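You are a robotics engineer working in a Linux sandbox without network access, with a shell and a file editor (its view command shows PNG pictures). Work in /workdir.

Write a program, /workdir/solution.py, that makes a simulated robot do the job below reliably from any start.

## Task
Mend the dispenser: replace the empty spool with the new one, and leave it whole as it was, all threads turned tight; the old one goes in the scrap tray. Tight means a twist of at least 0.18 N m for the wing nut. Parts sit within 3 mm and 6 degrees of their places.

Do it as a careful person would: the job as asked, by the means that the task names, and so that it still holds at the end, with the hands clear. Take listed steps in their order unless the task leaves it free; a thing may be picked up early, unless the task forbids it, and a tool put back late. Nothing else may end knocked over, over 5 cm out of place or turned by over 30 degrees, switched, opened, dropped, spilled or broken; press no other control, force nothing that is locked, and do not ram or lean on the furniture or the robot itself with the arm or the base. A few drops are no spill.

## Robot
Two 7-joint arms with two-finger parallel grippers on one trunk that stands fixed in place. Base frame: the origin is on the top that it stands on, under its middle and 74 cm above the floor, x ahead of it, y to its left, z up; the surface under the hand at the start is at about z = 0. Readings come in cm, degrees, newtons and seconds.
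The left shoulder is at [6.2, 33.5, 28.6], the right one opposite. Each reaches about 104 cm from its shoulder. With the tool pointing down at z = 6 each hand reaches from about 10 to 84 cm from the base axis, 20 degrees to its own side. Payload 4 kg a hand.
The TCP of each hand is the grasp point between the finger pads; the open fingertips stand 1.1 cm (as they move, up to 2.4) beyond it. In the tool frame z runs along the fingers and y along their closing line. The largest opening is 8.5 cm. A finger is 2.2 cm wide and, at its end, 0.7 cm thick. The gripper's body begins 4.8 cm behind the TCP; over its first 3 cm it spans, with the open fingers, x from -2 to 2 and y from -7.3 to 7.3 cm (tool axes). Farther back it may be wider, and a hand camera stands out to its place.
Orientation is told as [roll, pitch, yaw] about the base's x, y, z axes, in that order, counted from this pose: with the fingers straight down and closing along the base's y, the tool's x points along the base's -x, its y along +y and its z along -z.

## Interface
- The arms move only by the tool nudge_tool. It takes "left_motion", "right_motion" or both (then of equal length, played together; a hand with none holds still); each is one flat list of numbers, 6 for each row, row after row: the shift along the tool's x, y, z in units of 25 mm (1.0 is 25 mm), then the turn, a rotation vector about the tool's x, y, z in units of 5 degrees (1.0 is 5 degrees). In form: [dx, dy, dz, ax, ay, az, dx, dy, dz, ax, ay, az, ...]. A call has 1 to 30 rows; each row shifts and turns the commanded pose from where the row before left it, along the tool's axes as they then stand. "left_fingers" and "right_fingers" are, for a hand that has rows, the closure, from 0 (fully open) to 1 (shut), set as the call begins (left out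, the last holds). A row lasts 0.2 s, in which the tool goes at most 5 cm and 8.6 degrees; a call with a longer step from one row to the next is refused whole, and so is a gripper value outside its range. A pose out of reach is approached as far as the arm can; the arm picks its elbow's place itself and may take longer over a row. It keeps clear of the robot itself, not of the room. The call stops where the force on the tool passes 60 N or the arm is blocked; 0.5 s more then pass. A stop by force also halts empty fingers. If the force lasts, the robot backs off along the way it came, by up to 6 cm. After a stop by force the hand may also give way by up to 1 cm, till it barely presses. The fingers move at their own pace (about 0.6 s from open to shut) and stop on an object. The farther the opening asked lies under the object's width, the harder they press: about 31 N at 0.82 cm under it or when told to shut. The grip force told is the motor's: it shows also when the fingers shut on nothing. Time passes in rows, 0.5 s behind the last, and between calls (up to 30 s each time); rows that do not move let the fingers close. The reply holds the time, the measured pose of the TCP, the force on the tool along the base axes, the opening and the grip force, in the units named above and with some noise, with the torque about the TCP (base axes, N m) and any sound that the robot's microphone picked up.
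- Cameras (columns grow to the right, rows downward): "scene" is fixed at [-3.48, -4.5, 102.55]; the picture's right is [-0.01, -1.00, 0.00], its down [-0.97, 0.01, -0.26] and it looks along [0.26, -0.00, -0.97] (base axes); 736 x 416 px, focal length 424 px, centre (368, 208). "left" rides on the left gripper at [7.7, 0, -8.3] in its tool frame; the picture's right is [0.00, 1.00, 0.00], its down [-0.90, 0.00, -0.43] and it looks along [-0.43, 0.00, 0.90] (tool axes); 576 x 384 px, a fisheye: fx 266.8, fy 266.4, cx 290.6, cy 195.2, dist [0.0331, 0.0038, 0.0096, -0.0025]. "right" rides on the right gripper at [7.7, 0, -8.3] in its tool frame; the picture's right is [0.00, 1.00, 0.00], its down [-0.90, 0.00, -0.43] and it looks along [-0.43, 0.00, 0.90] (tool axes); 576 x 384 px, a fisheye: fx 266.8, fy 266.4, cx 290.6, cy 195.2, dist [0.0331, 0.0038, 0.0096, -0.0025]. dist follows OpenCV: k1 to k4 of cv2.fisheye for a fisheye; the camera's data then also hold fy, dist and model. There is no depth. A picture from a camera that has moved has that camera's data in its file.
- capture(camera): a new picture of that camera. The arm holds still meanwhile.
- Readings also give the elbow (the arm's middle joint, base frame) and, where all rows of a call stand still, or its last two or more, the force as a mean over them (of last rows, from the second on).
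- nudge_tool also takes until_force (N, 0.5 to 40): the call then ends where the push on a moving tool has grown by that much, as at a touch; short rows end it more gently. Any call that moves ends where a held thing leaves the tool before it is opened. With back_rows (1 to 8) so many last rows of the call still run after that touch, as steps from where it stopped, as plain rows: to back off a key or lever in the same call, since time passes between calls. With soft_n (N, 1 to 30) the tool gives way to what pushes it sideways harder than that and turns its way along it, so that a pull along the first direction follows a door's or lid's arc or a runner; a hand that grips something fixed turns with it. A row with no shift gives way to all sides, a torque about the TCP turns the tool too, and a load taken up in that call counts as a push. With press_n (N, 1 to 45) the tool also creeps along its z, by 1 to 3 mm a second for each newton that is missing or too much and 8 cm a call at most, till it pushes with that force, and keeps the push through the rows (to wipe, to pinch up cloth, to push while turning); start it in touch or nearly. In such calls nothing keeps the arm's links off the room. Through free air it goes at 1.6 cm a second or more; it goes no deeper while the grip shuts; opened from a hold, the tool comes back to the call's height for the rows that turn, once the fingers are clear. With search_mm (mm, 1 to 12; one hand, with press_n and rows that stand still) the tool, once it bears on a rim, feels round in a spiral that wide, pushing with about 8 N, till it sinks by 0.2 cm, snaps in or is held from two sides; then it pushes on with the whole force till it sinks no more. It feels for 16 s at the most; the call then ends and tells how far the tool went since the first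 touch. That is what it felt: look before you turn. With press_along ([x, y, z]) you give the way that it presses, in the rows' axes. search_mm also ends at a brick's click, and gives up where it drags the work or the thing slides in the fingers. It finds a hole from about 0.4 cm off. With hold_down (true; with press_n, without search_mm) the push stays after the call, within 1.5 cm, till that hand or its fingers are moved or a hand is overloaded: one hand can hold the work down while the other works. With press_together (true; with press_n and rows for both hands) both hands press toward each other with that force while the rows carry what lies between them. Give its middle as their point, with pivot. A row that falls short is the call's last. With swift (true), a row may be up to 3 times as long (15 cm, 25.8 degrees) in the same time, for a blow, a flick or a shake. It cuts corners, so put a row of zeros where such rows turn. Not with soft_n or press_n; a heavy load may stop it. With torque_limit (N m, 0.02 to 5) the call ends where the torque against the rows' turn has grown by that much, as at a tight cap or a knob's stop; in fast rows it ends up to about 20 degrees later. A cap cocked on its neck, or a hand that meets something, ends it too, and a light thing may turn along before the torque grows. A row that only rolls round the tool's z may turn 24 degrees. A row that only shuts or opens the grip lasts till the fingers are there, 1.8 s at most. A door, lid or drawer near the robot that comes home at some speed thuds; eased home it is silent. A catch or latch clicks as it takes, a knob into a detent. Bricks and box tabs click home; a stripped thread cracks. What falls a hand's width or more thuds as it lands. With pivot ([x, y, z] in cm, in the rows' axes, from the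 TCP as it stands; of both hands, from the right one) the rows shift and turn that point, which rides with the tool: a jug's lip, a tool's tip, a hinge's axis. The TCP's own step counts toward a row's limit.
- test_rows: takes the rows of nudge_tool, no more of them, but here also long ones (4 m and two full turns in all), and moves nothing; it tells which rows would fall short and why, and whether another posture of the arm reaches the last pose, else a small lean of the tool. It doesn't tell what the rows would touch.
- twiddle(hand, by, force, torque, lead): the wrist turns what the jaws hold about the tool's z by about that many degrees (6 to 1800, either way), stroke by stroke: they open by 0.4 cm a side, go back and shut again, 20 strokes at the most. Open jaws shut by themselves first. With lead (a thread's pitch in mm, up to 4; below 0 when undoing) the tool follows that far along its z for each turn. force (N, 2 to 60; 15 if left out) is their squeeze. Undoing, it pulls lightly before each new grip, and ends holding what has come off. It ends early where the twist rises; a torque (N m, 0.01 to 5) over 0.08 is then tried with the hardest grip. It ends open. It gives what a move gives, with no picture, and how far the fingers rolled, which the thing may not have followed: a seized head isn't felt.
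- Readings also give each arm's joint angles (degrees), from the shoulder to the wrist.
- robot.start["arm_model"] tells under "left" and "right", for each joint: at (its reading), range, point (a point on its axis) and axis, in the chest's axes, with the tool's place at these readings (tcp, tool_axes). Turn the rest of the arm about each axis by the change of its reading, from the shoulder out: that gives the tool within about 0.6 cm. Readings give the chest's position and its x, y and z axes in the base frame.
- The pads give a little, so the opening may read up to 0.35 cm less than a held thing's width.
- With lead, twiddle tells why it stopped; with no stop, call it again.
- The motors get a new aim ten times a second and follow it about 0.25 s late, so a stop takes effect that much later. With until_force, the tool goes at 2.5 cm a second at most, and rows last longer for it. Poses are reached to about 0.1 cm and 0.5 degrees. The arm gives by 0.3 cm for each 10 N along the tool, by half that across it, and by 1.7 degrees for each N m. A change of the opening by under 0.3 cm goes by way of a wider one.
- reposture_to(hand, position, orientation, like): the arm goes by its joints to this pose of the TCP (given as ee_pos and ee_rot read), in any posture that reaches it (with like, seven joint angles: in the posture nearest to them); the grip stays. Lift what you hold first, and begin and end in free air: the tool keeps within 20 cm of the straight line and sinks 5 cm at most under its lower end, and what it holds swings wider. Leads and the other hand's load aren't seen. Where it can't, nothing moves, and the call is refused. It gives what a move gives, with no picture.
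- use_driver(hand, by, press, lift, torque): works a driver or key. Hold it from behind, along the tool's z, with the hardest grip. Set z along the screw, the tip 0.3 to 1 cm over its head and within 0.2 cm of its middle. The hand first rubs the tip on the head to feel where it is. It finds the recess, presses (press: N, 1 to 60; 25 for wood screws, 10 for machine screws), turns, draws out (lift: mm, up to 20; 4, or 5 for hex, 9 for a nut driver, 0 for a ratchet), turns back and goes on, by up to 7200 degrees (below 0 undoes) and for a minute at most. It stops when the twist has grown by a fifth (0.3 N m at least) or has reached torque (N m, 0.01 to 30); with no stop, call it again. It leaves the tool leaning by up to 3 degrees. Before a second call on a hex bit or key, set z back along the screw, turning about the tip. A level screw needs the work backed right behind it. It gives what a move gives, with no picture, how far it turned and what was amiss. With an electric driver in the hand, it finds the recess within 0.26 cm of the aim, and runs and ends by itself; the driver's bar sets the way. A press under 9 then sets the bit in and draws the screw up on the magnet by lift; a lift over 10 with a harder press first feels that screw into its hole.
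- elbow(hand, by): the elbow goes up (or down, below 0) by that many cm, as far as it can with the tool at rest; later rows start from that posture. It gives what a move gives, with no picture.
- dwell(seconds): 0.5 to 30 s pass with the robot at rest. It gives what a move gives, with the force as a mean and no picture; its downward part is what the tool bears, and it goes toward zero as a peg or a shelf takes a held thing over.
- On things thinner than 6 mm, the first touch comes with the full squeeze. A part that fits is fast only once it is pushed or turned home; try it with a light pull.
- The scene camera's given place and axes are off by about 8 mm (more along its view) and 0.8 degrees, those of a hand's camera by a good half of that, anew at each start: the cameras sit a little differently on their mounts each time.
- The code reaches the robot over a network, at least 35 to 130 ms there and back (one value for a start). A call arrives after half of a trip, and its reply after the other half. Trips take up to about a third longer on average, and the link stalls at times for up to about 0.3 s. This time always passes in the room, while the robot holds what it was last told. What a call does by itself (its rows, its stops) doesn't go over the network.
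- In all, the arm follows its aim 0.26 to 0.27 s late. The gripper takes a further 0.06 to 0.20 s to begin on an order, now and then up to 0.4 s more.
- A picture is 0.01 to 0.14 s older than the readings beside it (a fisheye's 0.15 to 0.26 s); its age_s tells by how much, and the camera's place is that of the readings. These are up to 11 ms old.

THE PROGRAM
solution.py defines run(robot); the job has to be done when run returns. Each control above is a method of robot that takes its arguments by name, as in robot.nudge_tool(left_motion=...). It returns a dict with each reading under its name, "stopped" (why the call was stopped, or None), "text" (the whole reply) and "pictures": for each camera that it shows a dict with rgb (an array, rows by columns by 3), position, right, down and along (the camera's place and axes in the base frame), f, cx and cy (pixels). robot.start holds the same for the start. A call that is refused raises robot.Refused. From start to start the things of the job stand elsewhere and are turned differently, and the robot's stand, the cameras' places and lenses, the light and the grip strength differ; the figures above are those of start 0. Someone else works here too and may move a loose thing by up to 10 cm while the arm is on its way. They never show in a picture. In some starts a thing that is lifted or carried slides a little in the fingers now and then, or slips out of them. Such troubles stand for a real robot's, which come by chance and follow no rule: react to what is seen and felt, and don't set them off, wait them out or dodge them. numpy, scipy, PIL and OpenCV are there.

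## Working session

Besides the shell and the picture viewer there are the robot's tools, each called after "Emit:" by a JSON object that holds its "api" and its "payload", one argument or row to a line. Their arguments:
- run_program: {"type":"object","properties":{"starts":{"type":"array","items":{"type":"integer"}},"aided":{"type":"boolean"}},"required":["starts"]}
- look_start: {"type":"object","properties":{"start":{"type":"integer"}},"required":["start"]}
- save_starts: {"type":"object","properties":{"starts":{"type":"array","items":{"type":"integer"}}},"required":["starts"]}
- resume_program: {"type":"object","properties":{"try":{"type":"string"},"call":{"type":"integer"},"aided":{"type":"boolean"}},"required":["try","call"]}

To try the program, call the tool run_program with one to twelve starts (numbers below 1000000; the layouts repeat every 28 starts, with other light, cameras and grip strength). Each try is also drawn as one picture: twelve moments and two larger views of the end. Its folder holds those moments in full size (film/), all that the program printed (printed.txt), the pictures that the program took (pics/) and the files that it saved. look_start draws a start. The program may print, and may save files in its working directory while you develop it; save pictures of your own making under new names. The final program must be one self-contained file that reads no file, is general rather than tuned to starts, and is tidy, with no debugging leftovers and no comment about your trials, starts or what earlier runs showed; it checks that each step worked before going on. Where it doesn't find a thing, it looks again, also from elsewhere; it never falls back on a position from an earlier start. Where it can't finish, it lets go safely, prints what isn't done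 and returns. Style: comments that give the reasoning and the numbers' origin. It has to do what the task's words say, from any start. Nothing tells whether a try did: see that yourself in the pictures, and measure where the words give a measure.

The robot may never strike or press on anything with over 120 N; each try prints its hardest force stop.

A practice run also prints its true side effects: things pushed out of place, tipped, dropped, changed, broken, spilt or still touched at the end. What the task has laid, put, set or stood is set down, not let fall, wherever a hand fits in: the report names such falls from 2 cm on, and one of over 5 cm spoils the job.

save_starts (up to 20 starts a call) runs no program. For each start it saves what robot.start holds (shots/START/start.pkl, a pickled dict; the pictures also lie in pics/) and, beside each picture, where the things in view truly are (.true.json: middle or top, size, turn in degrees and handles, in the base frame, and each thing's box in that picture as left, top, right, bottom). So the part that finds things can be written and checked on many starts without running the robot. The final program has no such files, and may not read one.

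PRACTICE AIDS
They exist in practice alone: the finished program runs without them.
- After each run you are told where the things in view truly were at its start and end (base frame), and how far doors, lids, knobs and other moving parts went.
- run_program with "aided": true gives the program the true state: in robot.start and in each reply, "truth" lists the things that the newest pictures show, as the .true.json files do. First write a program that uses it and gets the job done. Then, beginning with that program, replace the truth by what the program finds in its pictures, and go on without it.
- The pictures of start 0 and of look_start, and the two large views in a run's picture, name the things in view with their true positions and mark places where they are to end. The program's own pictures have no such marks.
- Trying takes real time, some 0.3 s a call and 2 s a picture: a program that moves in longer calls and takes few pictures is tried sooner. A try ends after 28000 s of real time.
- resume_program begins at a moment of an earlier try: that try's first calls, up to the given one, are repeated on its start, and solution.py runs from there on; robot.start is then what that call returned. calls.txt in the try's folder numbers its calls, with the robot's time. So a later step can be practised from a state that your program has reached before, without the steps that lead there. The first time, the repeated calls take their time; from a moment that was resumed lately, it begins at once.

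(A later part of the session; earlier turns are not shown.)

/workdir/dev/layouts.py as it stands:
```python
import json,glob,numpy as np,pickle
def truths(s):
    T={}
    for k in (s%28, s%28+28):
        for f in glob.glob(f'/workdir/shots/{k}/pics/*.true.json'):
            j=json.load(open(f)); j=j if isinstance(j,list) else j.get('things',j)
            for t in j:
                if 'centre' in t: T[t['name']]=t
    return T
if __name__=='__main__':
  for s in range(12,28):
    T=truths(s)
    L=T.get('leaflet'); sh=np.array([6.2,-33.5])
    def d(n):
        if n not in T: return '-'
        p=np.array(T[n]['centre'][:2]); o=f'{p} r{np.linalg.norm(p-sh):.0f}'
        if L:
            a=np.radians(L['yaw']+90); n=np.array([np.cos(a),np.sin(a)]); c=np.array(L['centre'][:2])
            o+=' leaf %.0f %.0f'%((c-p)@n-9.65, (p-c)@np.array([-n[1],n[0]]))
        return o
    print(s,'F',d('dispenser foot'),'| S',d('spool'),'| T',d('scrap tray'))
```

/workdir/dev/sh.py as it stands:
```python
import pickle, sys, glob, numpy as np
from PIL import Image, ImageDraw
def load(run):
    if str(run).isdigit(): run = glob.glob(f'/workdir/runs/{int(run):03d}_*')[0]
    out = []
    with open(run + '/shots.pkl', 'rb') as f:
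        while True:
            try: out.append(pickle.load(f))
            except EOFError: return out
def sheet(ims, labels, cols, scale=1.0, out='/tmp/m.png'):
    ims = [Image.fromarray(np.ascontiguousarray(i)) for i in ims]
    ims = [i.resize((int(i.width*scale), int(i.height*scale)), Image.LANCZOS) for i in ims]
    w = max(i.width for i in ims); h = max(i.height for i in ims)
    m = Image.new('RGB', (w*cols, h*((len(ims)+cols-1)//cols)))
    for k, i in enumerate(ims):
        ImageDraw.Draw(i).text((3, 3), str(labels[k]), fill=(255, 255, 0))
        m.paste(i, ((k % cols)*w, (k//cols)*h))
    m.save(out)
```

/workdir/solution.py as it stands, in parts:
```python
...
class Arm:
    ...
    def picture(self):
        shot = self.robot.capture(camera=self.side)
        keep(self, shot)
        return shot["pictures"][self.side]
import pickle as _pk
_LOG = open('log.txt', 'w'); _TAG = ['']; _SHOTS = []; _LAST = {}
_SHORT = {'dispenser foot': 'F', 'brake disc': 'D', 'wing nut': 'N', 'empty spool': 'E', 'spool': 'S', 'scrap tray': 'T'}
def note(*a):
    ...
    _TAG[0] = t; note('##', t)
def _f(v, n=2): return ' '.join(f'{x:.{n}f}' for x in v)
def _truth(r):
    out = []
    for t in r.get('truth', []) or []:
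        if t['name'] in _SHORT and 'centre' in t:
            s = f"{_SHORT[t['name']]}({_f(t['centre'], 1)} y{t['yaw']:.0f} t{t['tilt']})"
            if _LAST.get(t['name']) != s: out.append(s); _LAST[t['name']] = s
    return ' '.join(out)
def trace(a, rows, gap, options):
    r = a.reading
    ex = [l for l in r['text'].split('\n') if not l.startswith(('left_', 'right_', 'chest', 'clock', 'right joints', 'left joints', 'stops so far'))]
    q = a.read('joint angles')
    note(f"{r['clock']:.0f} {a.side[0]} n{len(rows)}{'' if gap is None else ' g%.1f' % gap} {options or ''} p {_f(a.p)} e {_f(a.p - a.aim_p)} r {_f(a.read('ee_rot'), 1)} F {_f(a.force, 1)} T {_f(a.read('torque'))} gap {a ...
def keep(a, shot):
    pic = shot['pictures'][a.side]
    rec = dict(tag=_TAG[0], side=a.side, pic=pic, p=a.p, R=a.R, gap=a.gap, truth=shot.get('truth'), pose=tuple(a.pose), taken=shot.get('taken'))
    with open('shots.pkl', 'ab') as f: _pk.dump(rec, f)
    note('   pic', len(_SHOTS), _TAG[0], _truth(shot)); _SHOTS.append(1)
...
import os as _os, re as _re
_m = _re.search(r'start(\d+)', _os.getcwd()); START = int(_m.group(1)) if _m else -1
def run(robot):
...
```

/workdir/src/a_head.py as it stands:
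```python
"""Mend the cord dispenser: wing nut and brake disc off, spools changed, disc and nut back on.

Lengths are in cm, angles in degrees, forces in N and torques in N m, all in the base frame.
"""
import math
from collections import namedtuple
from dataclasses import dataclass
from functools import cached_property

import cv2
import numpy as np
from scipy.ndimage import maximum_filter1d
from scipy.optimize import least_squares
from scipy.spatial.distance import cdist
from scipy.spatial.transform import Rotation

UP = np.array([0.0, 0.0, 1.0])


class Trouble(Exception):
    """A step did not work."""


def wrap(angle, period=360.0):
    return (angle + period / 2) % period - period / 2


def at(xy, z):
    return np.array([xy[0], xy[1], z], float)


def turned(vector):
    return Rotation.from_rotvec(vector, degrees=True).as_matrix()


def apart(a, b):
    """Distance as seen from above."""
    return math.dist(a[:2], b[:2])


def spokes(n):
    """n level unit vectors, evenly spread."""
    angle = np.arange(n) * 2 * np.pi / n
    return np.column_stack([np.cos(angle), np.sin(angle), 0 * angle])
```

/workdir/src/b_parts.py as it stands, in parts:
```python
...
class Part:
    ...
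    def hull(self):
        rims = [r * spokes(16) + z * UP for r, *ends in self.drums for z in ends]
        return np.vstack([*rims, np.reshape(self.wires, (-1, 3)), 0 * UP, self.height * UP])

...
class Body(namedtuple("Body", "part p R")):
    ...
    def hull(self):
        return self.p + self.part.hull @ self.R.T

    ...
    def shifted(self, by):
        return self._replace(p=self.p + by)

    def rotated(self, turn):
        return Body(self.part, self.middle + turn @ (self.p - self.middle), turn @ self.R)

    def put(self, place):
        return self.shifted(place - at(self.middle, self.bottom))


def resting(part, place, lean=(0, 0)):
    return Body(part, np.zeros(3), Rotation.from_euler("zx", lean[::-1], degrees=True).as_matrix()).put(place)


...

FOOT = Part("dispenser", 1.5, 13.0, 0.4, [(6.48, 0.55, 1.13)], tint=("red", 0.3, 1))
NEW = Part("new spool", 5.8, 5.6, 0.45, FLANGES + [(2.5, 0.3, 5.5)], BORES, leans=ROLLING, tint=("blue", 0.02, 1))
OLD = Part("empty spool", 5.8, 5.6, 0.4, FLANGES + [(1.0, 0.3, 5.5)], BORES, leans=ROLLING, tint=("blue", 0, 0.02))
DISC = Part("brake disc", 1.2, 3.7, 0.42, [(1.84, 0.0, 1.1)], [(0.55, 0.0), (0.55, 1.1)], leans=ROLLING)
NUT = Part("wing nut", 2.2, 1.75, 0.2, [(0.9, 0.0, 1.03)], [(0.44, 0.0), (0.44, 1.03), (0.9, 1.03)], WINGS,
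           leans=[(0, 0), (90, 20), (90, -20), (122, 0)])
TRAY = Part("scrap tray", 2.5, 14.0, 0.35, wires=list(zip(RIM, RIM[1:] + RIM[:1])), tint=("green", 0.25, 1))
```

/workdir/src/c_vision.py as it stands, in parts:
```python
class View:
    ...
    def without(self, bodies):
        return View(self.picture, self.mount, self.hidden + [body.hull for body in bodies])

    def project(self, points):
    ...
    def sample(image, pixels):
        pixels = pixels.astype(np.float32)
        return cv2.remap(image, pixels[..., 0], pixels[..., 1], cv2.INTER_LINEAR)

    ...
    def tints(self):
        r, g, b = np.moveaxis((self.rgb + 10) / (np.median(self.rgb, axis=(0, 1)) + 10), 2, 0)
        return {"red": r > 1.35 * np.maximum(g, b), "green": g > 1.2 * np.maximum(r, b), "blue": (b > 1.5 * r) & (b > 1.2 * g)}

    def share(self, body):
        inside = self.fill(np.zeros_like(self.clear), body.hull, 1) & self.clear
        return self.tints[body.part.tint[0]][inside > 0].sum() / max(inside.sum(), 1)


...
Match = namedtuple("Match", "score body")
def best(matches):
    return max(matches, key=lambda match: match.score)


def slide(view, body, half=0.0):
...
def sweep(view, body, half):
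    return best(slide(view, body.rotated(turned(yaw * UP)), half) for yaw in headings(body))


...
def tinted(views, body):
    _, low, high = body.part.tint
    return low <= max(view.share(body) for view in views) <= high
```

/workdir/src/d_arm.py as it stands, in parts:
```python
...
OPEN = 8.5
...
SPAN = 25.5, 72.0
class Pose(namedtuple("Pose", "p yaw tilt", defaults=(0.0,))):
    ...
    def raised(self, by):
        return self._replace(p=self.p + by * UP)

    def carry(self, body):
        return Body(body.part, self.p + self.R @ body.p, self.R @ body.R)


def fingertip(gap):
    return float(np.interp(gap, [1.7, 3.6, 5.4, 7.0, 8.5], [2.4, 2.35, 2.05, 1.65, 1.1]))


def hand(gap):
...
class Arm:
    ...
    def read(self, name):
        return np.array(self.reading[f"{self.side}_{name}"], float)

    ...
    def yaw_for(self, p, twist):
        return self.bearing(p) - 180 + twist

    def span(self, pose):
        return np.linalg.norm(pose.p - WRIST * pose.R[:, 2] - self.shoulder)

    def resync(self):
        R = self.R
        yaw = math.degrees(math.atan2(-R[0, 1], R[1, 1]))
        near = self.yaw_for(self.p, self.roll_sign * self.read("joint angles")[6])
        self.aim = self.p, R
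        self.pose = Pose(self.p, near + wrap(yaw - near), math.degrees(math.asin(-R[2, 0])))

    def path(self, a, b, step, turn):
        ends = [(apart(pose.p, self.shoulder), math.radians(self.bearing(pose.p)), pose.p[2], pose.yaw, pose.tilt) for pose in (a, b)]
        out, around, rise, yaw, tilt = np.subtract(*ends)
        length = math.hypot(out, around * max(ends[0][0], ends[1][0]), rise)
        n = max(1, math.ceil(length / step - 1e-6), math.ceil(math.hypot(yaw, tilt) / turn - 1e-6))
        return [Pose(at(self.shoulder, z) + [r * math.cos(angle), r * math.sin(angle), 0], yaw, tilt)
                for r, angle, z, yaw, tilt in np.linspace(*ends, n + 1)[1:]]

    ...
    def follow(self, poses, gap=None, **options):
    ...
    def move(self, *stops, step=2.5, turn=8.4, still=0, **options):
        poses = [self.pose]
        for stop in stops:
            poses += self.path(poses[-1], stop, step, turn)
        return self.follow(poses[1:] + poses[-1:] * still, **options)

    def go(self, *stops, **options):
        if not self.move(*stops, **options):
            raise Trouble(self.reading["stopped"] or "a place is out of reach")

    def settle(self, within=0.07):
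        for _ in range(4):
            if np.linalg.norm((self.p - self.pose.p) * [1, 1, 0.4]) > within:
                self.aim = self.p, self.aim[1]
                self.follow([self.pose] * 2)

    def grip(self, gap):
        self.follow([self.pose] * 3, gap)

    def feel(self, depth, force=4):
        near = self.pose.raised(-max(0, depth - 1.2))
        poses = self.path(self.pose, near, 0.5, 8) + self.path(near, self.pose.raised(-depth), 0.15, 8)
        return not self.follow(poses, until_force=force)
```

```bash
cd /workdir/src && python - <<'E'
s=open('d_arm.py').read()
old=s[s.index("    def settle"):s.index("    def grip")]
new='''    def settle(self):
        for _ in range(4):
            miss = self.p - self.pose.p
            if np.linalg.norm(miss * [1, 1, 0.4]) < 0.08:
                break
            self.aim = self.pose.p + 0.6 * miss, self.pose.R
            self.follow([self.pose] * 2)

'''
s=s.replace(old,new)
open('d_arm.py','w').write(s)
E
cat > e_bench.py <<'E'


CELL = 0.25
SPINDLE = 9.8
SEAT = {OLD: 2.1, NEW: 2.1, DISC: 7.9, NUT: 9.1}
POST = 5.4
EYE = Part("guide eye", 0.3, 1.6, 0, [(0.8, 0.0, 0.3)], [(0.5, 0.15)])
FLOORS = {FOOT: 1.3, TRAY: 0.4}


class Bench:
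    def __init__(self, shoulders):
        self.corner = np.array([-25.0, -115.0])
        self.cells = at(self.corner, 0) + np.moveaxis(np.mgrid[:420, :660, :1][..., 0], 0, -1) * CELL
        self.core = np.zeros(self.cells.shape[:2], bool)
        self.depth = np.full(self.core.shape, -99, np.float32)
        self.robot = [(2, 0, 7, 110)] + [(x, y, 7, 36) for x, y, _ in shoulders]
        self.bodies = {}

    def around(self, place, radius):
        return np.linalg.norm(self.cells[..., :2] - place[:2], axis=2) < radius

    def survey(self, view):
        pixels = view.project(self.cells)
        grain = view.sample(view.grain, pixels)
        coloured = view.sample(np.float32(sum(view.tints.values())), pixels) > 0.1
        plain = (np.hypot(grain[..., 0], grain[..., 1]) < 0.5) & (grain[..., 2] > 0.9) & ~coloured
        plain &= self.around(view.eye, 1.3 * view.eye[2])
        _, patches = cv2.connectedComponents(np.uint8(self.inside(plain) > 1.5))
        joined = patches[self.core | self.around(self.bodies[FOOT].p, 10)]
        self.core |= np.isin(patches, joined[joined > 0])
        bare = self.inside(~self.core) <= 2.1
        for body in self.bodies.values():
            corners = np.rint((body.hull[:, 1::-1] - self.corner[::-1]) / CELL).astype(np.int32)
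            bare |= self.inside(cv2.fillConvexPoly(np.ones(bare.shape, np.uint8), cv2.convexHull(corners), 0)) < 1.5
        self.depth = np.maximum(self.depth, self.inside(bare) - self.inside(~bare) - 0.6)

    @staticmethod
    def inside(mask):
        return cv2.distanceTransform(np.uint8(mask), cv2.DIST_L2, 5) * CELL

    def bare(self, points):
        i, j = np.clip(np.rint((points[:, :2] - self.corner) / CELL), 0, np.subtract(self.depth.shape, 1)).astype(int).T
        return self.depth[i, j]

    def columns(self, without):
        columns = list(self.robot)
        for part, body in self.bodies.items():
            x, y, _ = body.middle
            if part is FOOT:
                columns += [(x, y, 6.5, 1.3), (x, y, 2, 2.1), (x, y, 0.5, SPINDLE), (*(body.p + POST * body.R[:, 0])[:2], 0.8, 6.2)]
            elif part is TRAY:
                columns += [(*(body.p + body.R @ p)[:2], 0.5, 2.5) for a, b in part.wires for p in np.linspace(a, b, 10)]
            elif part is not without:
                columns += [(x, y, max(apart(p, body.middle) for p in body.hull), body.top)]
        return np.array(columns)

    def room(self, points, without=None):
        z, columns = points[:, 2], self.columns(without)
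        unknown = np.maximum(self.bare(points) + z / 2.7, z - 27)
        known = np.maximum(cdist(points[:, :2], columns[:, :2]) - columns[:, 2], z[:, None] - columns[:, 3])
        return np.minimum(unknown, known.min(1))

    def floor(self, place):
        return next((z for part, z in FLOORS.items() if part in self.bodies and apart(place, self.bodies[part].p) < part.width / 2), 0.0)

    def on_spindle(self, body):
        return apart(body.middle, self.bodies[FOOT].p) < 1 and body.bottom > 1.7
E
cat > f_job.py <<'E'


HIGH = 38.0
LOOSE = (NEW, OLD, DISC, NUT)
PITCH = 0.125
NUT_GRIP = 2.8
Grasp = namedtuple("Grasp", "pose opening neat")


class Job:
    def __init__(self, robot):
        self.robot = robot
        self.arm, self.idle = Arm(robot, "right"), Arm(robot, "left")
        self.bench = Bench([self.arm.shoulder, self.idle.shoulder])
        self.bodies = self.bench.bodies
        self.mount = np.zeros(6)
        self.held = None
        self.lost = None
        self.mistakes = []

    # Moving

    def shape(self, gap):
        points = hand(gap).reshape(-1, 3)
        return points if self.held is None else np.vstack([points, self.held.hull])

    def crowding(self, pose, gap, without=None):
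        room = self.bench.room(pose.p + hand(gap).reshape(-1, 3) @ pose.R.T, without)
        return np.sum(np.maximum(1.5 - room, 0) ** 2)

    def cleared(self, pose, shape):
        while pose.p[2] < HIGH and (self.arm.span(pose) < SPAN[0] or self.bench.room(pose.p + shape @ pose.R.T).min() < 1.2):
            pose = pose.raised(0.5)
        return pose

    def travel(self, goal, gap=None):
        arm, shape = self.arm, self.shape(max(self.arm.gap, gap or 0))
        way = arm.path(arm.pose, goal, 2.0 if self.held else 3.0, 8.4)
        way = [arm.pose] + way
        heights = maximum_filter1d([self.cleared(pose, shape).p[2] for pose in way], 3)
        stops = [pose._replace(p=at(pose.p, z)) for pose, z in zip(way, heights)]
        arm.go(*stops, goal, step=2.4 if self.held else 3.6, still=2, gap=gap)
        self.check_hold()

    def rise(self, z):
        self.arm.go(self.arm.pose.raised(max(0, z - self.arm.pose.p[2])), step=1.5)
        self.check_hold()

    def check_hold(self):
        if self.held and self.arm.gap < 1.3:
            raise Trouble(f"the {self.held.part.name} slipped out")

    def yaws(self, place):
        return [self.arm.yaw_for(place, twist) for twist in range(-110, 111, 10)]

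    def choose(self, options):
        """options: (cost, pose, anything)"""
        arm = self.arm
        options = [(cost + ((pose.yaw - arm.yaw_for(pose.p, 0)) / 100) ** 2 + abs(pose.tilt) / 10, pose, rest)
                   for cost, pose, rest in options
                   if SPAN[0] < arm.span(pose) < SPAN[1] and abs(pose.yaw - arm.yaw_for(pose.p, 0)) <= 120]
        for _, pose, rest in sorted(options, key=lambda option: option[0])[:12]:
            if arm.reaches(pose):
                return pose, rest
        raise Trouble("no pose of the hand reaches the place")

    # Looking

    def look(self):
        arm = self.arm
        picture = self.robot.capture(camera=arm.side)["pictures"][arm.side]
        return View(picture, self.mount, arm.p + hand(arm.gap)[:6] @ arm.R.T)

    def past_hand(self, view):
        return view.without([self.arm.pose.carry(self.held)]) if self.held else view

    def look_from(self, place, twist):
        gap = None if self.held else OPEN
        pose = Pose(place, self.arm.yaw_for(place, twist), self.arm.pose.tilt if self.held else 0)
        self.travel(self.cleared(pose, self.shape(gap or self.arm.gap)), gap)
        return self.past_hand(self.look())

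    def twists(self, *twists):
        return twists if self.arm.twist < 0 else twists[::-1]

    def in_reach(self, place):
        return 10 < apart(place, self.arm.shoulder) < 70 and place[0] > -12 and apart(place, (0, 0)) > 10

    def others(self, part):
        return [body for other, body in self.bodies.items() if other in LOOSE and other is not part]

    def search(self, view, part, centre, radius):
        view, matches = view.without(self.others(part)), []
        ticks = np.arange(-(radius // 6), radius // 6 + 1) * 6
        for tile in (centre + [x, y, 0] for x in ticks for y in ticks if math.hypot(x, y) <= radius + 3):
            if self.in_reach(tile) and view.sample(view.grain, view.project(at(tile, 0) + 3 * spokes(4)[None]))[..., 2].any():
                floor = self.bench.floor(tile) if part in LOOSE else 0
                matches += [sweep(view, resting(part, at(tile, floor), lean), 3.2) for lean in part.leans]
        return matches

    def candidates(self, view, part, centre, radius):
        matches = self.search(view, part, centre, radius)
        if part in LOOSE and FOOT in self.bodies:
            for z in {SEAT[part], SPINDLE if part is NUT else SEAT[part]}:
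                matches.append(sweep(view, resting(part, at(self.bodies[FOOT].p, z)), 0.3))
        if part not in LOOSE:
            matches = [match for match in matches if tinted([view], match.body)]
        elif part is not NEW or NEW in self.bodies:
            matches = [Match(score + 0.05 * np.clip(self.bench.bare(body.middle[None])[0], -3, 0), body) for score, body in matches]
        return sorted((match for match in matches if match.score > 0.6 * part.least), key=lambda match: -match.score)

    def inspect(self, guess):
        part, views = guess.part, []
        for twist in self.twists(-75, 0, 75):
            views.append(self.look_from(at(guess.middle, guess.top + 3 + part.width), twist))
            if len(views) == 1 and not self.candidates(views[0], part, guess.middle, 3):
                return None
        if part in LOOSE and self.bench.on_spindle(guess):
            starts = [sweep(view, guess, 0.3) for view in views]
        else:
            views = [view.without(self.others(part)) for view in views]
            starts = [sweep(view, resting(part, at(guess.middle, guess.bottom), lean), 4) for view in views for lean in part.leans]
        give = [0.5, 0.5, 0.4, 6, 6, 10] if part in LOOSE else [1, 1, 0, 0, 0, 5]
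        starts = sorted(starts, key=lambda match: -match.score)
        score, body = best(fit(views, start.body, give, reaches=(4, 3, 2)) for start in starts[:6])
        if score < part.least or not tinted(views, body):
            return None
        if part is not FOOT:
            self.bodies[part] = body
            for view in views:
                self.bench.survey(view)
        return self.steadied(body)

    def steadied(self, body):
        if body.lean > 90 and body.part is not NUT:
            body = body.rotated(turned(180 * body.R[:, 0]))
        if body.lean > 12:
            return body
        floor = self.bench.floor(body.middle) if body.part in LOOSE else 0
        z = floor if abs(body.p[2] - floor) < 0.6 else body.p[2]
        return resting(body.part, at(body.middle, z), (0, body.heading))

    def lookouts(self, centre):
        places = [at(centre, 18), at(centre, 32)] + [at(centre + 22 * way, 22) for way in spokes(6)]
        for place in filter(self.in_reach, places):
            for twist in self.twists(-85, 85):
                view = self.look_from(place, twist)
                if FOOT in self.bodies:
                    self.bench.survey(view)
                yield view, place, place[2] + 6

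    def find(self, part, centre, first=()):
        tried = []
        for source in (first, self.lookouts(centre)):
            for view, place, radius in source:
                for _, guess in self.candidates(view, part, place, radius)[:3]:
                    if all(math.dist(guess.middle, p) > 2 for p in tried + self.mistakes):
                        tried.append(guess.middle)
                        if body := self.inspect(guess):
                            self.bodies[part] = body
                            return body
        raise Trouble(f"the {part.name} is nowhere to be seen")

    def recheck(self, view, body):
        score, seen = best([slide(view, body, 1.2), sweep(view, body, 1.2)])
        score, seen = fit([view], seen, [0.4, 0.4, 0, 0, 0, 8])
        return seen if score >= body.part.least and tinted([view], seen) else None

    # Survey

    def survey(self):
        arm, idle = self.arm, self.idle
        for each in (idle, arm):
            each.go(each.pose.raised(max(0, HIGH - each.pose.p[2])), gap=OPEN)
        aside = at(idle.shoulder + [18, 30, 0], HIGH)
        idle.go(Pose(aside, idle.yaw_for(aside, 0)), step=3.6)
        ahead = at(arm.shoulder + [30, 0, 0], HIGH)
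        arm.go(Pose(arm.pose.p, arm.yaw_for(arm.pose.p, 0)), still=2)
        scene = self.robot.capture(camera="scene")["pictures"]["scene"]
        first = [(View(scene, np.zeros(6)), ahead, 60), (self.look(), arm.p, 42)]
        foot = self.find(FOOT, ahead, first)
        views = [self.look_from(at(foot.p, 32), twist) for twist in self.twists(-85, 85)]
        self.calibrate(views, FOOT)
        for view in views:
            self.bench.survey(view)
        first = [(view, foot.p, 42) for view in views] + first[:1]
        for part, z in ((OLD, SEAT[OLD]), (DISC, SEAT[DISC]), (NUT, SEAT[NUT])):
            self.bodies[part] = resting(part, at(self.bodies[FOOT].p, z))
        close = [self.look_from(at(self.bodies[FOOT].p, z), twist) for twist, z in zip(self.twists(-90, 0, 90), (15, 21, 15))]
        self.calibrate(views + close, STACK)
        for view in close:
            self.bench.survey(view)
        axis = self.bodies[FOOT].p
        eyes = [resting(EYE, at(axis + POST * way, 4.4), (90, 0)).rotated(turned((90 + yaw) * UP)) for yaw, way in zip(range(0, 360, 5), spokes(72))]
        self.bodies[FOOT] = resting(FOOT, axis, (0, 5 * np.argmax([sum(slide(view, eye).score for view in close) for eye in eyes])))
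        nut = self.bodies[NUT]
        self.bodies[NUT] = max((nut.rotated(turned(yaw * UP)) for yaw in range(0, 180, 4)), key=lambda body: sum(slide(view, body).score for view in close))
        for part in (TRAY, NEW):
            self.find(part, axis, first)

    def calibrate(self, views, model):
        body = resting(model, self.bodies[FOOT].p)
        for reaches in ((16, 8, 4), (3, 2)):
            score, body = fit(views, body, [1, 1, 0, 0, 0, 0], reaches=reaches, mount=self.mount)
        if score < model.least:
            raise Trouble("the dispenser does not look as it should")
        self.move_dispenser(body.p)

    def move_dispenser(self, place):
        by = at(place - self.bodies[FOOT].p, 0)
        for part in [part for part, body in self.bodies.items() if part is FOOT or self.bench.on_spindle(body)]:
            self.bodies[part] = self.bodies[part].shifted(by)

    def check_dispenser(self, view):
        was = self.bodies[FOOT]
        seen = self.recheck(self.past_hand(view), was)
        now = seen or self.find(FOOT, was.p)
        self.bodies[FOOT] = was
        if apart(now.p, was.p) > 0.12:
            self.move_dispenser(now.p)
        return seen is not None

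    # Taking

    def grasp(self, body, yaw, tilt, tips=False):
        part, R = body.part, Pose(None, yaw, tilt).R
        upright = body.lean < 20
        level = {NUT: 1.55 if tips else 0.55, DISC: 0.6}.get(part, 5.1 if upright else 2.9)
        point = body.p + level * body.R[:, 2]
        width = 4.4 if tips else part.width
        tip = fingertip(width)
        p = point + (1.1 - tip) * R[:, 2]
        lowest = p[2] + tip * R[2, 2] - 1.1 * abs(R[2, 0])
        p[2] += max(0, body.bottom + (0.3 if upright else 0.15) - lowest)
        opening = min(OPEN, max(4.2, 2 * np.abs((body.hull - point) @ R[:, 1]).max() + 1.6))
        return Pose(p, yaw, tilt), opening

    def grasps(self, body):
        part = body.part
        for yaw in self.yaws(body.middle) if body.lean < 20 and part is not NUT else self.yaws_along(body):
            across = Pose(None, yaw).R[:, 1]
            tips = part is NUT and abs(across @ body.R[:, 0]) > 0.7
            skew = math.degrees(math.asin(min(1, abs(across @ body.R[:, 2]))))
            if part is NUT:
                skew = max(skew, abs(wrap(yaw - body.heading, 90)))
            lean = self.lean_seen(body, yaw)
            for tilt in (0, 10, 20, 30, 45, -30, -45) if body.lean > 20 else (0, 8, 16, 24, 35, 45):
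                pose, opening = self.grasp(body, yaw, tilt, tips)
                stands = min(abs(tilt - each) for each in lean) <= (77 if part is NUT else 60)
                neat = body.lean < 20 and not tips and skew < 20 and tilt <= (0 if part is NUT else 24)
                cost = self.crowding(pose, opening, part) + (skew / 10) ** 2 + 6 * (not neat) + 12 * (not stands)
                if body.lean > 20 and stands:
                    cost += abs(abs(tilt) - 45) / 5
                yield cost, pose, (opening, tips, neat)

    def yaws_along(self, body):
        way = body.R[:, 0] if body.lean < 20 else np.cross(np.cross(UP, body.R[:, 2]), UP)
        heading, middle = math.degrees(math.atan2(way[1], way[0])), self.arm.yaw_for(body.middle, 0)
        quarters = range(0, 360, 90 if body.lean < 20 else 180)
        return [middle + wrap(heading + quarter + skew - middle) for quarter in quarters for skew in (0, -15, 15, -30, 30)]

    @staticmethod
    def lean_seen(body, yaw):
        axis = body.R[:, 2]
        lean = math.degrees(math.atan2(axis @ Pose(None, yaw).R[:, 0], axis[2]))
        return [lean] if body.part is NUT else [lean, wrap(lean + 180)]

    def hover(self, pose, gap, top):
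        lowest = (pose.p + hand(gap)[:2].reshape(-1, 3) @ pose.R.T)[:, 2].min()
        return pose.raised(top + 1.5 - lowest)

    def approach(self, part):
        for _ in range(4):
            if self.lost is not None:
                self.find(part, self.lost)
                self.lost = None
            body = self.bodies[part]
            pose, (opening, tips, neat) = self.choose(self.grasps(body))
            seated = self.bench.on_spindle(body)
            self.travel(self.hover(pose, opening, max(body.top, SPINDLE * seated)), opening)
            view = self.look()
            if seated and not self.check_dispenser(view):
                continue
            seen = self.recheck(view, self.bodies[part])
            if seen is None:
                self.lost = body.middle
                continue
            if seated or abs(pose.tilt) > 25 and apart(seen.middle, body.middle) < 1:
                seen = self.bodies[part]
            self.bodies[part] = seen
            if abs(wrap(seen.heading - body.heading, 180)) < 25:
                return self.grasp(seen, pose.yaw, pose.tilt, tips)[0], opening, neat
        raise Trouble(f"the {part.name} is not where it seemed to be")

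    def pick(self, part):
        arm = self.arm
        pose, opening, neat = self.approach(part)
        body, above = self.bodies[part], arm.pose.p[2]
        arm.go(pose._replace(p=at(pose.p, above)))
        arm.settle()
        if arm.feel(above - pose.p[2], 6) and arm.p[2] > pose.p[2] + 0.4:
            raise Trouble(f"the fingers met something on the way down to the {part.name}")
        arm.grip(0)
        if arm.gap < 1.3:
            self.mistakes.append(body.middle)
            raise Trouble(f"the fingers missed the {part.name}")
        neat = neat and abs(arm.gap - part.width) < 0.45
        R = arm.R
        held = Body(part, R.T @ (body.p - arm.p), R.T @ body.R)
        if part is NUT and self.bench.on_spindle(body):
            self.unscrew(body.p[2])
        self.held = held.shifted([0, -held.middle[1], 0])
        del self.bodies[part]
        self.rise(arm.pose.p[2] + (SPINDLE + 1.3 - body.p[2] if self.bench.on_spindle(body) else 2))
        return neat

    def fetch(self, part):
        for _ in range(4):
            if self.pick(part):
                return
            self.park()
            self.lost = self.bodies[part].middle
        raise Trouble(f"the {part.name} cannot be taken upright")

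    # Putting

    def placing(self, place, yaw, tilt):
        pose = Pose(np.zeros(3), yaw, tilt)
        body = pose.carry(self.held)
        return pose._replace(p=body.put(place).p - body.p)

    def upright_tilts(self):
        return [-lean for lean in self.lean_seen(Pose(np.zeros(3), 0).carry(self.held), 0)]

    def opening(self):
        return min(OPEN, self.arm.gap + 1.6)

    def placings(self, place, tilts):
        for yaw in self.yaws(place):
            for cost, tilt in tilts:
                pose = self.placing(place, yaw, tilt)
                yield cost + self.crowding(pose, self.opening()), pose, None

    def release(self, body):
        arm, opening = self.arm, self.opening()
        arm.grip(opening)
        self.held, self.bodies[body.part] = None, body
        self.rise(self.hover(arm.pose, opening, max(body.top, SPINDLE * self.bench.on_spindle(body))).p[2])

    def set_down(self, place, view_first=None):
        arm = self.arm
        tilts = [(0, np.clip(tilt, -58, 55)) for tilt in self.upright_tilts() if abs(tilt) < 78] + [(20, arm.pose.tilt)]
        pose, _ = self.choose(self.placings(place, tilts))
        self.travel(pose.raised(3))
        if not arm.feel(4) or arm.p[2] > pose.p[2] + 1:
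            self.check_hold()
            raise Trouble(f"the {self.held.part.name} did not come down where it should")
        self.check_hold()
        self.release(self.steadied(arm.pose.carry(self.held)))

    def park(self):
        axis = self.bodies[FOOT].p
        spots = np.vstack([axis + r * spokes(36) for r in (13, 16, 19, 22, 26)])
        spots = spots[[27 < apart(spot, self.arm.shoulder) < 60 for spot in spots]]
        merit = np.minimum(self.bench.room(spots), 9) - 0.1 * np.linalg.norm(spots - axis, axis=1)
        self.set_down(spots[merit.argmax()])

    def scrap(self):
        tray = self.bodies[TRAY]
        view = self.look_from(at(tray.p, 16), 0)
        self.bodies[TRAY] = self.recheck(view, tray) or self.find(TRAY, tray.p)
        self.set_down(at(self.bodies[TRAY].p, FLOORS[TRAY]))
        self.confirm(OLD)

    def confirm(self, part):
        self.arm.go(self.arm.pose, still=1)
        seen = self.recheck(self.look(), self.bodies[part])
        if seen is None:
            raise Trouble(f"the {part.name} is not where it was put")
        return seen

    def over_spindle(self, yaw=None):
        arm, part = self.arm, self.held.part
        for _ in range(3):
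            axis = self.bodies[FOOT].p
            tilt = min(self.upright_tilts(), key=abs)
            if yaw is None:
                pose, _ = self.choose(self.placings(at(axis, SEAT[part]), [(0, tilt)]))
            else:
                pose = Pose(None, yaw, 0)
            self.travel(self.placing(at(axis, SPINDLE + 1), pose.yaw, pose.tilt))
            view = self.look()
            if self.check_dispenser(view):
                break
        else:
            raise Trouble("the dispenser is not where it seemed to be")
        R, guess = arm.R, Body(part, arm.p + arm.R @ self.held.p, arm.R @ self.held.R)
        give = [0.15, 0, 0.4, 0, 0, 10] if part is NUT else [0.3, 0, 0.4, 0, 0 if part is DISC else 2, 0]
        score, seen = fit([view], guess, give, R, (6, 3, 2))
        if score > 0.7 * part.least:
            self.held = Body(part, R.T @ (seen.p - arm.p), R.T @ seen.R)
        tilt = 0 if part is NUT else min(self.upright_tilts(), key=abs)
        arm.go(self.placing(at(self.bodies[FOOT].p, SPINDLE + 0.7), pose.yaw, tilt))
        arm.settle()
        self.check_hold()

    def height_held(self):
        return (self.arm.p + self.arm.R @ self.held.p)[2]

    def thread(self):
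        arm, part = self.arm, self.held.part
        self.over_spindle()
        if arm.feel(1.2) or arm.feel(0.6):
            self.check_hold()
            arm.follow([arm.pose] * 3, press_n=8, search_mm=5, press_along=[float(v) for v in -arm.R[2]])
        if self.height_held() > SEAT[part] + 0.4:
            arm.feel(self.height_held() - SEAT[part] + 0.6)
        self.check_hold()
        if abs(self.height_held() - SEAT[part]) > 0.6:
            raise Trouble(f"the {part.name} does not go down the spindle")
        self.release(resting(part, at(self.bodies[FOOT].p, SEAT[part])))
        self.confirm(part)

    # The thread

    def nut_pose(self, level, yaw):
        return Pose(at(self.bodies[FOOT].p, level + NUT_GRIP), yaw)

    def regrip(self, level, by):
        arm = self.arm
        arm.grip(5.6)
        arm.go(self.nut_pose(level, arm.pose.yaw + by), turn=12)
        arm.settle()
        arm.grip(0)
        if abs(arm.gap - NUT.width) > 0.45:
            raise Trouble("the fingers missed the hub of the wing nut")

    def engaged(self):
        arm, pose = self.arm, self.arm.pose
        before = arm.read("force")[2]
        arm.move(pose.raised(0.3), still=3)
        pull = -arm.read("force")[2]
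        if arm.gap < 1.3:
            raise Trouble("the wing nut slipped out")
        if pull > 2.5:
            arm.go(pose)
        return pull > 2.5

    def unscrew(self, level):
        arm = self.arm
        for _ in range(18):
            if level > SPINDLE - 0.1 and not self.engaged():
                return
            if arm.twist > 60:
                self.regrip(level, -180)
            by = min(180, 100 - arm.twist)
            level += PITCH * by / 360
            arm.go(self.nut_pose(level, arm.pose.yaw + by))
        raise Trouble("the wing nut does not come off")

    def screw_on(self):
        arm = self.arm
        start = arm.yaw_for(self.bodies[FOOT].p, 90)
        self.over_spindle(start)
        if not arm.feel(1.5) or abs(self.height_held() - SPINDLE) > 0.55:
            raise Trouble("the wing nut did not meet the tip of the spindle")
        self.check_hold()
        for stroke in range(4):
            if stroke:
                self.regrip(SPINDLE, 180)
            arm.go(arm.pose._replace(yaw=start - 180), press_n=5)
            if self.engaged():
                break
        else:
            raise Trouble("the wing nut does not take the thread")
        self.held, self.bodies[NUT] = None, resting(NUT, at(self.bodies[FOOT].p, SPINDLE), (0, start))
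        level = SPINDLE - PITCH / 2
        for stroke in range(16):
            self.regrip(level, 180)
            level = max(SEAT[NUT], level - PITCH / 2)
            if not arm.move(self.nut_pose(level, start - 180), torque_limit=0.14):
                if stroke < 7:
                    raise Trouble("the wing nut binds before it is down")
                return self.tighten()
        raise Trouble("the wing nut never comes down")

    def tighten(self):
        arm = self.arm
        if arm.twist < -40:
            self.regrip(SEAT[NUT], 180)
        twists = []
        while len(twists) < 14 and sum(twist > 0.3 for twist in twists) < 2:
            arm.go(self.nut_pose(SEAT[NUT], arm.pose.yaw - 5))
            twists.append(arm.read("torque")[2])
        if sum(twist > 0.22 for twist in twists) < 2:
            raise Trouble("the wing nut does not come tight")
        self.release(resting(NUT, at(self.bodies[FOOT].p, SEAT[NUT]), (0, arm.pose.yaw)))

    # The whole

    def recover(self, part):
        arm = self.arm
        arm.resync()
        if self.held and arm.gap > 1.3 and arm.move(arm.pose.raised(3), until_force=8):
            return
        self.lost, self.held = at(arm.p, 0), None
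        self.bodies.pop(part, None)
        arm.grip(max(5.6, self.opening()))
        arm.move(arm.pose.raised(5))

    def shift(self, part, put):
        self.mistakes = []
        for attempts_left in range(5, -1, -1):
            try:
                if not self.held:
                    self.fetch(part)
                return put()
            except (Trouble, self.robot.Refused) as trouble:
                print(f"{part.name}: {trouble}")
                self.recover(part)
        raise Trouble(f"gave up on the {part.name}")

    def leave(self):
        arm = self.arm
        arm.move(arm.pose.raised(max(0, 30 - arm.pose.p[2])))


STACK = Part("dispenser", 10.2, 13.0, 0.4, FOOT.drums + [(r, low + SEAT[part], high + SEAT[part]) for part in (OLD, DISC) for r, low, high in part.drums],
             [(0.44, 10.13), (0.9, 10.13)])


def run(robot):
    job = Job(robot)
    steps = [("find the dispenser, the new spool and the scrap tray", job.survey),
             ("take the wing nut off", lambda: job.shift(NUT, job.park)),
             ("take the brake disc off", lambda: job.shift(DISC, job.park)),
             ("put the empty spool in the scrap tray", lambda: job.shift(OLD, job.scrap)),
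             ("put the new spool on", lambda: job.shift(NEW, job.thread)),
             ("put the brake disc back", lambda: job.shift(DISC, job.thread)),
             ("screw the wing nut on and tighten it", lambda: job.shift(NUT, job.screw_on))]
    for number, (_, step) in enumerate(steps):
        try:
            step()
        except (Trouble, robot.Refused) as trouble:
            print(f"Stopped: {trouble}. Not done:", "; ".join(name for name, _ in steps[number:]))
            break
    else:
        print("The dispenser is mended.")
    job.leave()
E
cat > z_debug.py <<'E'


# ---------------- development hooks (not part of the final program) ----------------
import pickle as _pk, os as _os, re as _re, time as _time, traceback as _tb
_LOG = open('log.txt', 'w'); _SHOTS = []; _LAST = {}; _TRUTH = {}; _DEPTH = [0]
_m = _re.search(r'start(\d+)', _os.getcwd()); START = int(_m.group(1)) if _m else -1
_SHORT = {'dispenser foot': 'F', 'brake disc': 'D', 'wing nut': 'N', 'empty spool': 'E', 'spool': 'S', 'scrap tray': 'T'}
_NAME = {FOOT: 'dispenser foot', DISC: 'brake disc', NUT: 'wing nut', OLD: 'empty spool', NEW: 'spool', TRAY: 'scrap tray', STACK: 'dispenser foot'}
def note(*a): print(' ' * _DEPTH[0] + ' '.join(str(x) for x in a), file=_LOG, flush=True)
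def _f(v, n=2): return ' '.join(f'{x:.{n}f}' for x in v)
def _truth(r):
    out = []
    for t in r.get('truth', []) or []:
        if t['name'] in _SHORT and 'centre' in t:
            _TRUTH[t['name']] = t
            s = f"{_SHORT[t['name']]}({_f(t['centre'], 1)} y{t['yaw']:.0f} t{t['tilt']})"
            if _LAST.get(t['name']) != s: out.append(s); _LAST[t['name']] = s
    return ' '.join(out)
def _show(x):
    if isinstance(x, Body):
        t = _TRUTH.get(_NAME.get(x.part))
        e = f" err {_f((x.middle - t['centre'])[:2])} tz {t['centre'][2]} ty {t['yaw']} tt {t['tilt']}" if t else ''
        return f"<{x.part.name} {_f(x.middle)} h{x.heading:.0f} l{x.lean:.0f}{e}>"
    if isinstance(x, Part): return x.name
    if isinstance(x, Pose): return f"P[{_f(x.p, 1)} y{x.yaw:.0f} t{x.tilt:.0f}]"
    if isinstance(x, Match): return f"{x.score:.2f}{_show(x.body)}"
    if isinstance(x, View): return f"v{getattr(x, 'picture').get('_n', 's')}"
    if isinstance(x, np.ndarray): return '[' + _f(x.ravel()[:6], 1) + ']'
    if isinstance(x, (list, tuple)): return '(' + ', '.join(_show(y) for y in x[:4]) + ')'
    if isinstance(x, float): return f'{x:.2f}'
    return str(x)[:30] if isinstance(x, (int, str, bool, type(None), np.bool_)) else type(x).__name__
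def _wrap(cls, name, enter=True):
    f = getattr(cls, name)
    def g(self, *a, **k):
        if enter: note('>', name, *map(_show, a))
        _DEPTH[0] += 1; t = _time.process_time()
        try: r = f(self, *a, **k)
        except Exception as e:
            _DEPTH[0] -= 1; note('!', name, repr(e)[:150]); raise
        _DEPTH[0] -= 1
        if r is not None or not enter: note('<', name, *([] if enter else map(_show, a)), '=', _show(r), f'[{_time.process_time() - t:.1f}s]')
        return r
    setattr(cls, name, g)
for _n in 'survey inspect find pick park scrap over_spindle thread unscrew screw_on tighten recover shift set_down'.split(): _wrap(Job, _n)
for _n in 'choose candidates recheck check_dispenser engaged'.split(): _wrap(Job, _n, False)
_fit = fit
def fit(views, body, *a, **k):
    r = _fit(views, body, *a, **k)
    note('fit', _show(views), _show(r), f'share {max(v.share(r.body) for v in views):.2f}', _f(k['mount']) if 'mount' in k else '')
    return r
_look = Job.look
def _look2(self):
    v = _look(self); a = self.arm; v.picture['_n'] = len(_SHOTS); _SHOTS.append(1)
    with open('shots.pkl', 'ab') as f:
        _pk.dump(dict(pic=v.picture, p=a.p, R=a.R, gap=a.gap, truth=self.robot.shot.get('truth'), mount=self.mount.copy(), tag=''), f)
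    return v
Job.look = _look2
class _Spy:
    def __init__(self, robot): self._r = robot; self.calls = 0; self.job = None; _truth(robot.start)
    def __getattr__(self, n): return getattr(self._r, n)
    def capture(self, **k):
        self.shot = self._r.capture(**k); self.calls += 1; note('pic', len(_SHOTS), _truth(self.shot)); return self.shot
    def nudge_tool(self, **k):
        r = self._r.nudge_tool(**k); self.calls += 1
        s = 'left' if 'left_motion' in k else 'right'
        ex = [l for l in r['text'].split('\n') if not l.startswith(('left_', 'right_', 'chest', 'clock', 'right joints', 'left joints', 'stops so far'))]
        q = r[s + '_joint angles']; o = {a[:5]: (round(b, 2) if isinstance(b, float) else b) for a, b in k.items() if 'motion' not in a}
        note(f"{r['clock']:.0f} {s[0]} n{len(k[s + '_motion']) // 6} {o or ''} p {_f(r[s + '_ee_pos'])} r {_f(r[s + '_ee_rot'], 1)} F {_f(r[s + '_force'], 1)} Tz {r[s + '_torque'][2]} gap {r[s + '_finger_gap']} q3,4,7 {q[2]:.0f} {q[3]:.0f} {q[6]:.0f}", _truth(r), *[e.replace('(right hand)', '').split('; the commanded')[0][:150] for e in ex])
        return r
_run = run
def run(robot):
    try: _run(_Spy(robot))
    except Exception: note(_tb.format_exc()); raise
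E
cat > build.sh <<'E'
#!/bin/bash
cd /workdir/src; cat a_head.py b_parts.py c_vision.py d_arm.py e_bench.py f_job.py "$@" > ../solution.py; python -m py_compile ../solution.py && wc -l ../solution.py; rm -rf ../__pycache__
E
chmod +x build.sh; ./build.sh z_debug.py
```

```text
1141 ../solution.py
```

```bash
cd /workdir && cat > dev/off.py <<'E'
import sys; sys.path.insert(0,'/workdir/dev')
from sh import *
from layouts import truths
import time, types
def prog():
    m=types.ModuleType('prog'); sys.modules['prog']=m
    exec(''.join(open(f'/workdir/src/{n}.py').read() for n in 'a_head b_parts c_vision d_arm e_bench f_job'.split()), m.__dict__); return {k:v for k,v in m.__dict__.items() if not k.startswith('__')}
class Fake:
    def __init__(s,n): s.start=pickle.load(open(f'/workdir/shots/{n}/start.pkl','rb'))
def tr(s,name):
    t=[t for t in s['truth'] or [] if t['name']==name and 'centre' in t]
    return t[0] if t else None
E
cat > /tmp/o1.py <<'E'
import sys; sys.path.insert(0,'/workdir/dev')
from off import *
globals().update(prog())
for n in range(int(sys.argv[1]),int(sys.argv[2])):
    r=Fake(n); j=Job(r); T=truths(n); v=View(r.start['pictures']['scene'],np.zeros(6))
    out=[]
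    for part,name in ((FOOT,'dispenser foot'),(TRAY,'scrap tray'),(NEW,'spool')):
        t=time.time(); c=j.candidates(v,part,at(j.arm.shoulder+[30,0,0],0),60)
        out.append(f"{name[:5]} {time.time()-t:.1f}s "+' '.join(f"{m.score:.2f}/{apart(m.body.middle,T[name]['centre']):.0f}" for m in c[:3]))
    print(n,' | '.join(out))
E
(python /tmp/o1.py 0 14 > /tmp/a.txt & python /tmp/o1.py 14 28 > /tmp/b.txt; wait; cat /tmp/a.txt /tmp/b.txt)
```

```text
0 dispe 1.3s 0.71/0 0.71/0 0.71/0 | scrap 7.3s 0.65/0 0.45/1 0.40/1 | spool 19.8s 0.75/1 0.67/20 0.67/20
1 dispe 1.0s 0.77/1 0.64/1 0.54/18 | scrap 7.1s 0.38/1 0.29/5 | spool 17.0s 0.78/1 0.77/1 0.76/1
2 dispe 0.9s 0.53/3 0.53/3 0.53/3 | scrap 6.0s 0.66/2 0.63/2 0.41/9 | spool 19.0s 0.67/5 0.55/14 0.53/16
3 dispe 1.2s 0.75/0 0.58/1 0.54/30 | scrap 8.5s 0.54/0 0.54/0 0.52/0 | spool 21.7s 0.69/0 0.53/1 0.51/15
4 dispe 1.2s 0.68/2 0.67/2 0.42/41 | scrap 7.1s 0.66/3 0.35/3 0.35/1 | spool 18.2s 0.78/3 0.71/16 0.70/16Traceback (most recent call last):
  File "/tmp/o1.py", line 9, in <module>
    out.append(f"{name[:5]} {time.time()-t:.1f}s "+' '.join(f"{m.score:.2f}/{apart(m.body.middle,T[name]['centre']):.0f}" for m in c[:3]))
                                                   ~~~~~~~~^^^^^^^^^^^^^^^^^^^^^^^^^^^^^^^^^^^^^^^^^^^^^^^^^^^^^^^^^^^^^^^^^^^^^^^^^^^^^^
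  File "/tmp/o1.py", line 9, in <genexpr>
    out.append(f"{name[:5]} {time.time()-t:.1f}s "+' '.join(f"{m.score:.2f}/{apart(m.body.middle,T[name]['centre']):.0f}" for m in c[:3]))
                                                                                                 ~^^^^^^
KeyError: 'scrap tray'
Traceback (most recent call last):
  File "/tmp/o1.py", line 9, in <module>
    out.append(f"{name[:5]} {time.time()-t:.1f}s "+' '.join(f"{m.score:.2f}/{apart(m.body.middle,T[name]['centre']):.0f}" for m in c[:3]))
                                                   ~~~~~~~~^^^^^^^^^^^^^^^^^^^^^^^^^^^^^^^^^^^^^^^^^^^^^^^^^^^^^^^^^^^^^^^^^^^^^^^^^^^^^^
  File "/tmp/o1.py", line 9, in <genexpr>
    out.append(f"{name[:5]} {time.time()-t:.1f}s "+' '.join(f"{m.score:.2f}/{apart(m.body.middle,T[name]['centre']):.0f}" for m in c[:3]))
                                                                                                 ~^^^^^^
KeyError: 'scrap tray'
```

```bash
cd /workdir && python - <<'E'
s=open('src/f_job.py').read()
old=s[s.index("    def search("):s.index("    def inspect(")]
new='''    def candidates(self, view, part, centre, radius):
        matches = []
        if part in LOOSE:
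            for z in {SEAT[part], SPINDLE if part is NUT else SEAT[part]}:
                matches.append(sweep(view, resting(part, at(self.bodies[FOOT].p, z)), 0.3))
            view = view.without(self.others(part))
        for tile in centre + 6 * lattice(radius // 6):
            if apart(tile, centre) <= radius + 3 and self.in_reach(tile) and view.hints(part, tile):
                floor = self.bench.floor(tile) if part in LOOSE else 0
                for lean in part.leans:
                    score, body = sweep(view, resting(part, at(tile, floor), lean), 3.2)
                    doubt = 0 if part.tint[1] else 0.05 * np.clip(-self.bench.bare(body.middle[None])[0], 0, 3)
                    matches.append(Match(score - doubt, body))
        found = []
        for score, body in sorted(matches, key=lambda match: -match.score):
            if score > 0.6 * part.least and tinted([view], body) and all(math.dist(body.middle, other.middle) > 3 for other in found):
                found.append(body)
        return found[:3]

'''
s=s.replace(old,new).replace("for _, guess in self.candidates(view, part, place, radius)[:3]:","for guess in self.candidates(view, part, place, radius):")
open('src/f_job.py','w').write(s)
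s=open('src/a_head.py').read()
s+='''
def lattice(n):
    """The level points with whole x and y from -n to n."""
    ticks = np.arange(-n, n + 1)
    return np.array([(x, y, 0) for x in ticks for y in ticks], float)

'''
open('src/a_head.py','w').write(s)
s=open('src/c_vision.py').read()
s=s.replace('''    def share(self, body):''','''    def hints(self, part, place):
        pixels = self.project(at(place, part.height / 2) + 0.5 * lattice(7))[None]
        tint, least, _ = part.tint
        if least:
            return self.sample(self.tints[tint] & self.clear, pixels).any()
        return (np.linalg.norm(self.sample(self.grain, pixels)[..., :2], axis=2) > 0.5).any()

    def share(self, body):''')
open('src/c_vision.py','w').write(s)
s=open('/tmp/o1.py').read()
s=s.replace('''f"{m.score:.2f}/{apart(m.body.middle,T[name]['centre']):.0f}"''','''f"{slide(v,m).score:.2f}/{apart(m.middle,T[name]['centre']) if name in T else -1:.0f}"''')
open('/tmp/o1.py','w').write(s)
E
(python /tmp/o1.py 0 14 > /tmp/a.txt & python /tmp/o1.py 14 28 > /tmp/b.txt; wait; cat /tmp/a.txt /tmp/b.txt) 2>&1 | tail -40
```

```text
Traceback (most recent call last):
  File "/tmp/o1.py", line 8, in <module>
    t=time.time(); c=j.candidates(v,part,at(j.arm.shoulder+[30,0,0],0),60)
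                     ~~~~~~~~~~~~^^^^^^^^^^^^^^^^^^^^^^^^^^^^^^^^^^^^^^^^^
  File "<string>", line 628, in candidates
KeyError: Part(name='dispenser', height=1.5, width=13.0, least=0.4, drums=[(6.48, 0.55, 1.13)], rings=(), wires=(), leans=((0, 0),), tint=('red', 0.3, 1))
Traceback (most recent call last):
  File "/tmp/o1.py", line 8, in <module>
    t=time.time(); c=j.candidates(v,part,at(j.arm.shoulder+[30,0,0],0),60)
                     ~~~~~~~~~~~~^^^^^^^^^^^^^^^^^^^^^^^^^^^^^^^^^^^^^^^^^
  File "<string>", line 628, in candidates
KeyError: Part(name='dispenser', height=1.5, width=13.0, least=0.4, drums=[(6.48, 0.55, 1.13)], rings=(), wires=(), leans=((0, 0),), tint=('red', 0.3, 1))
```

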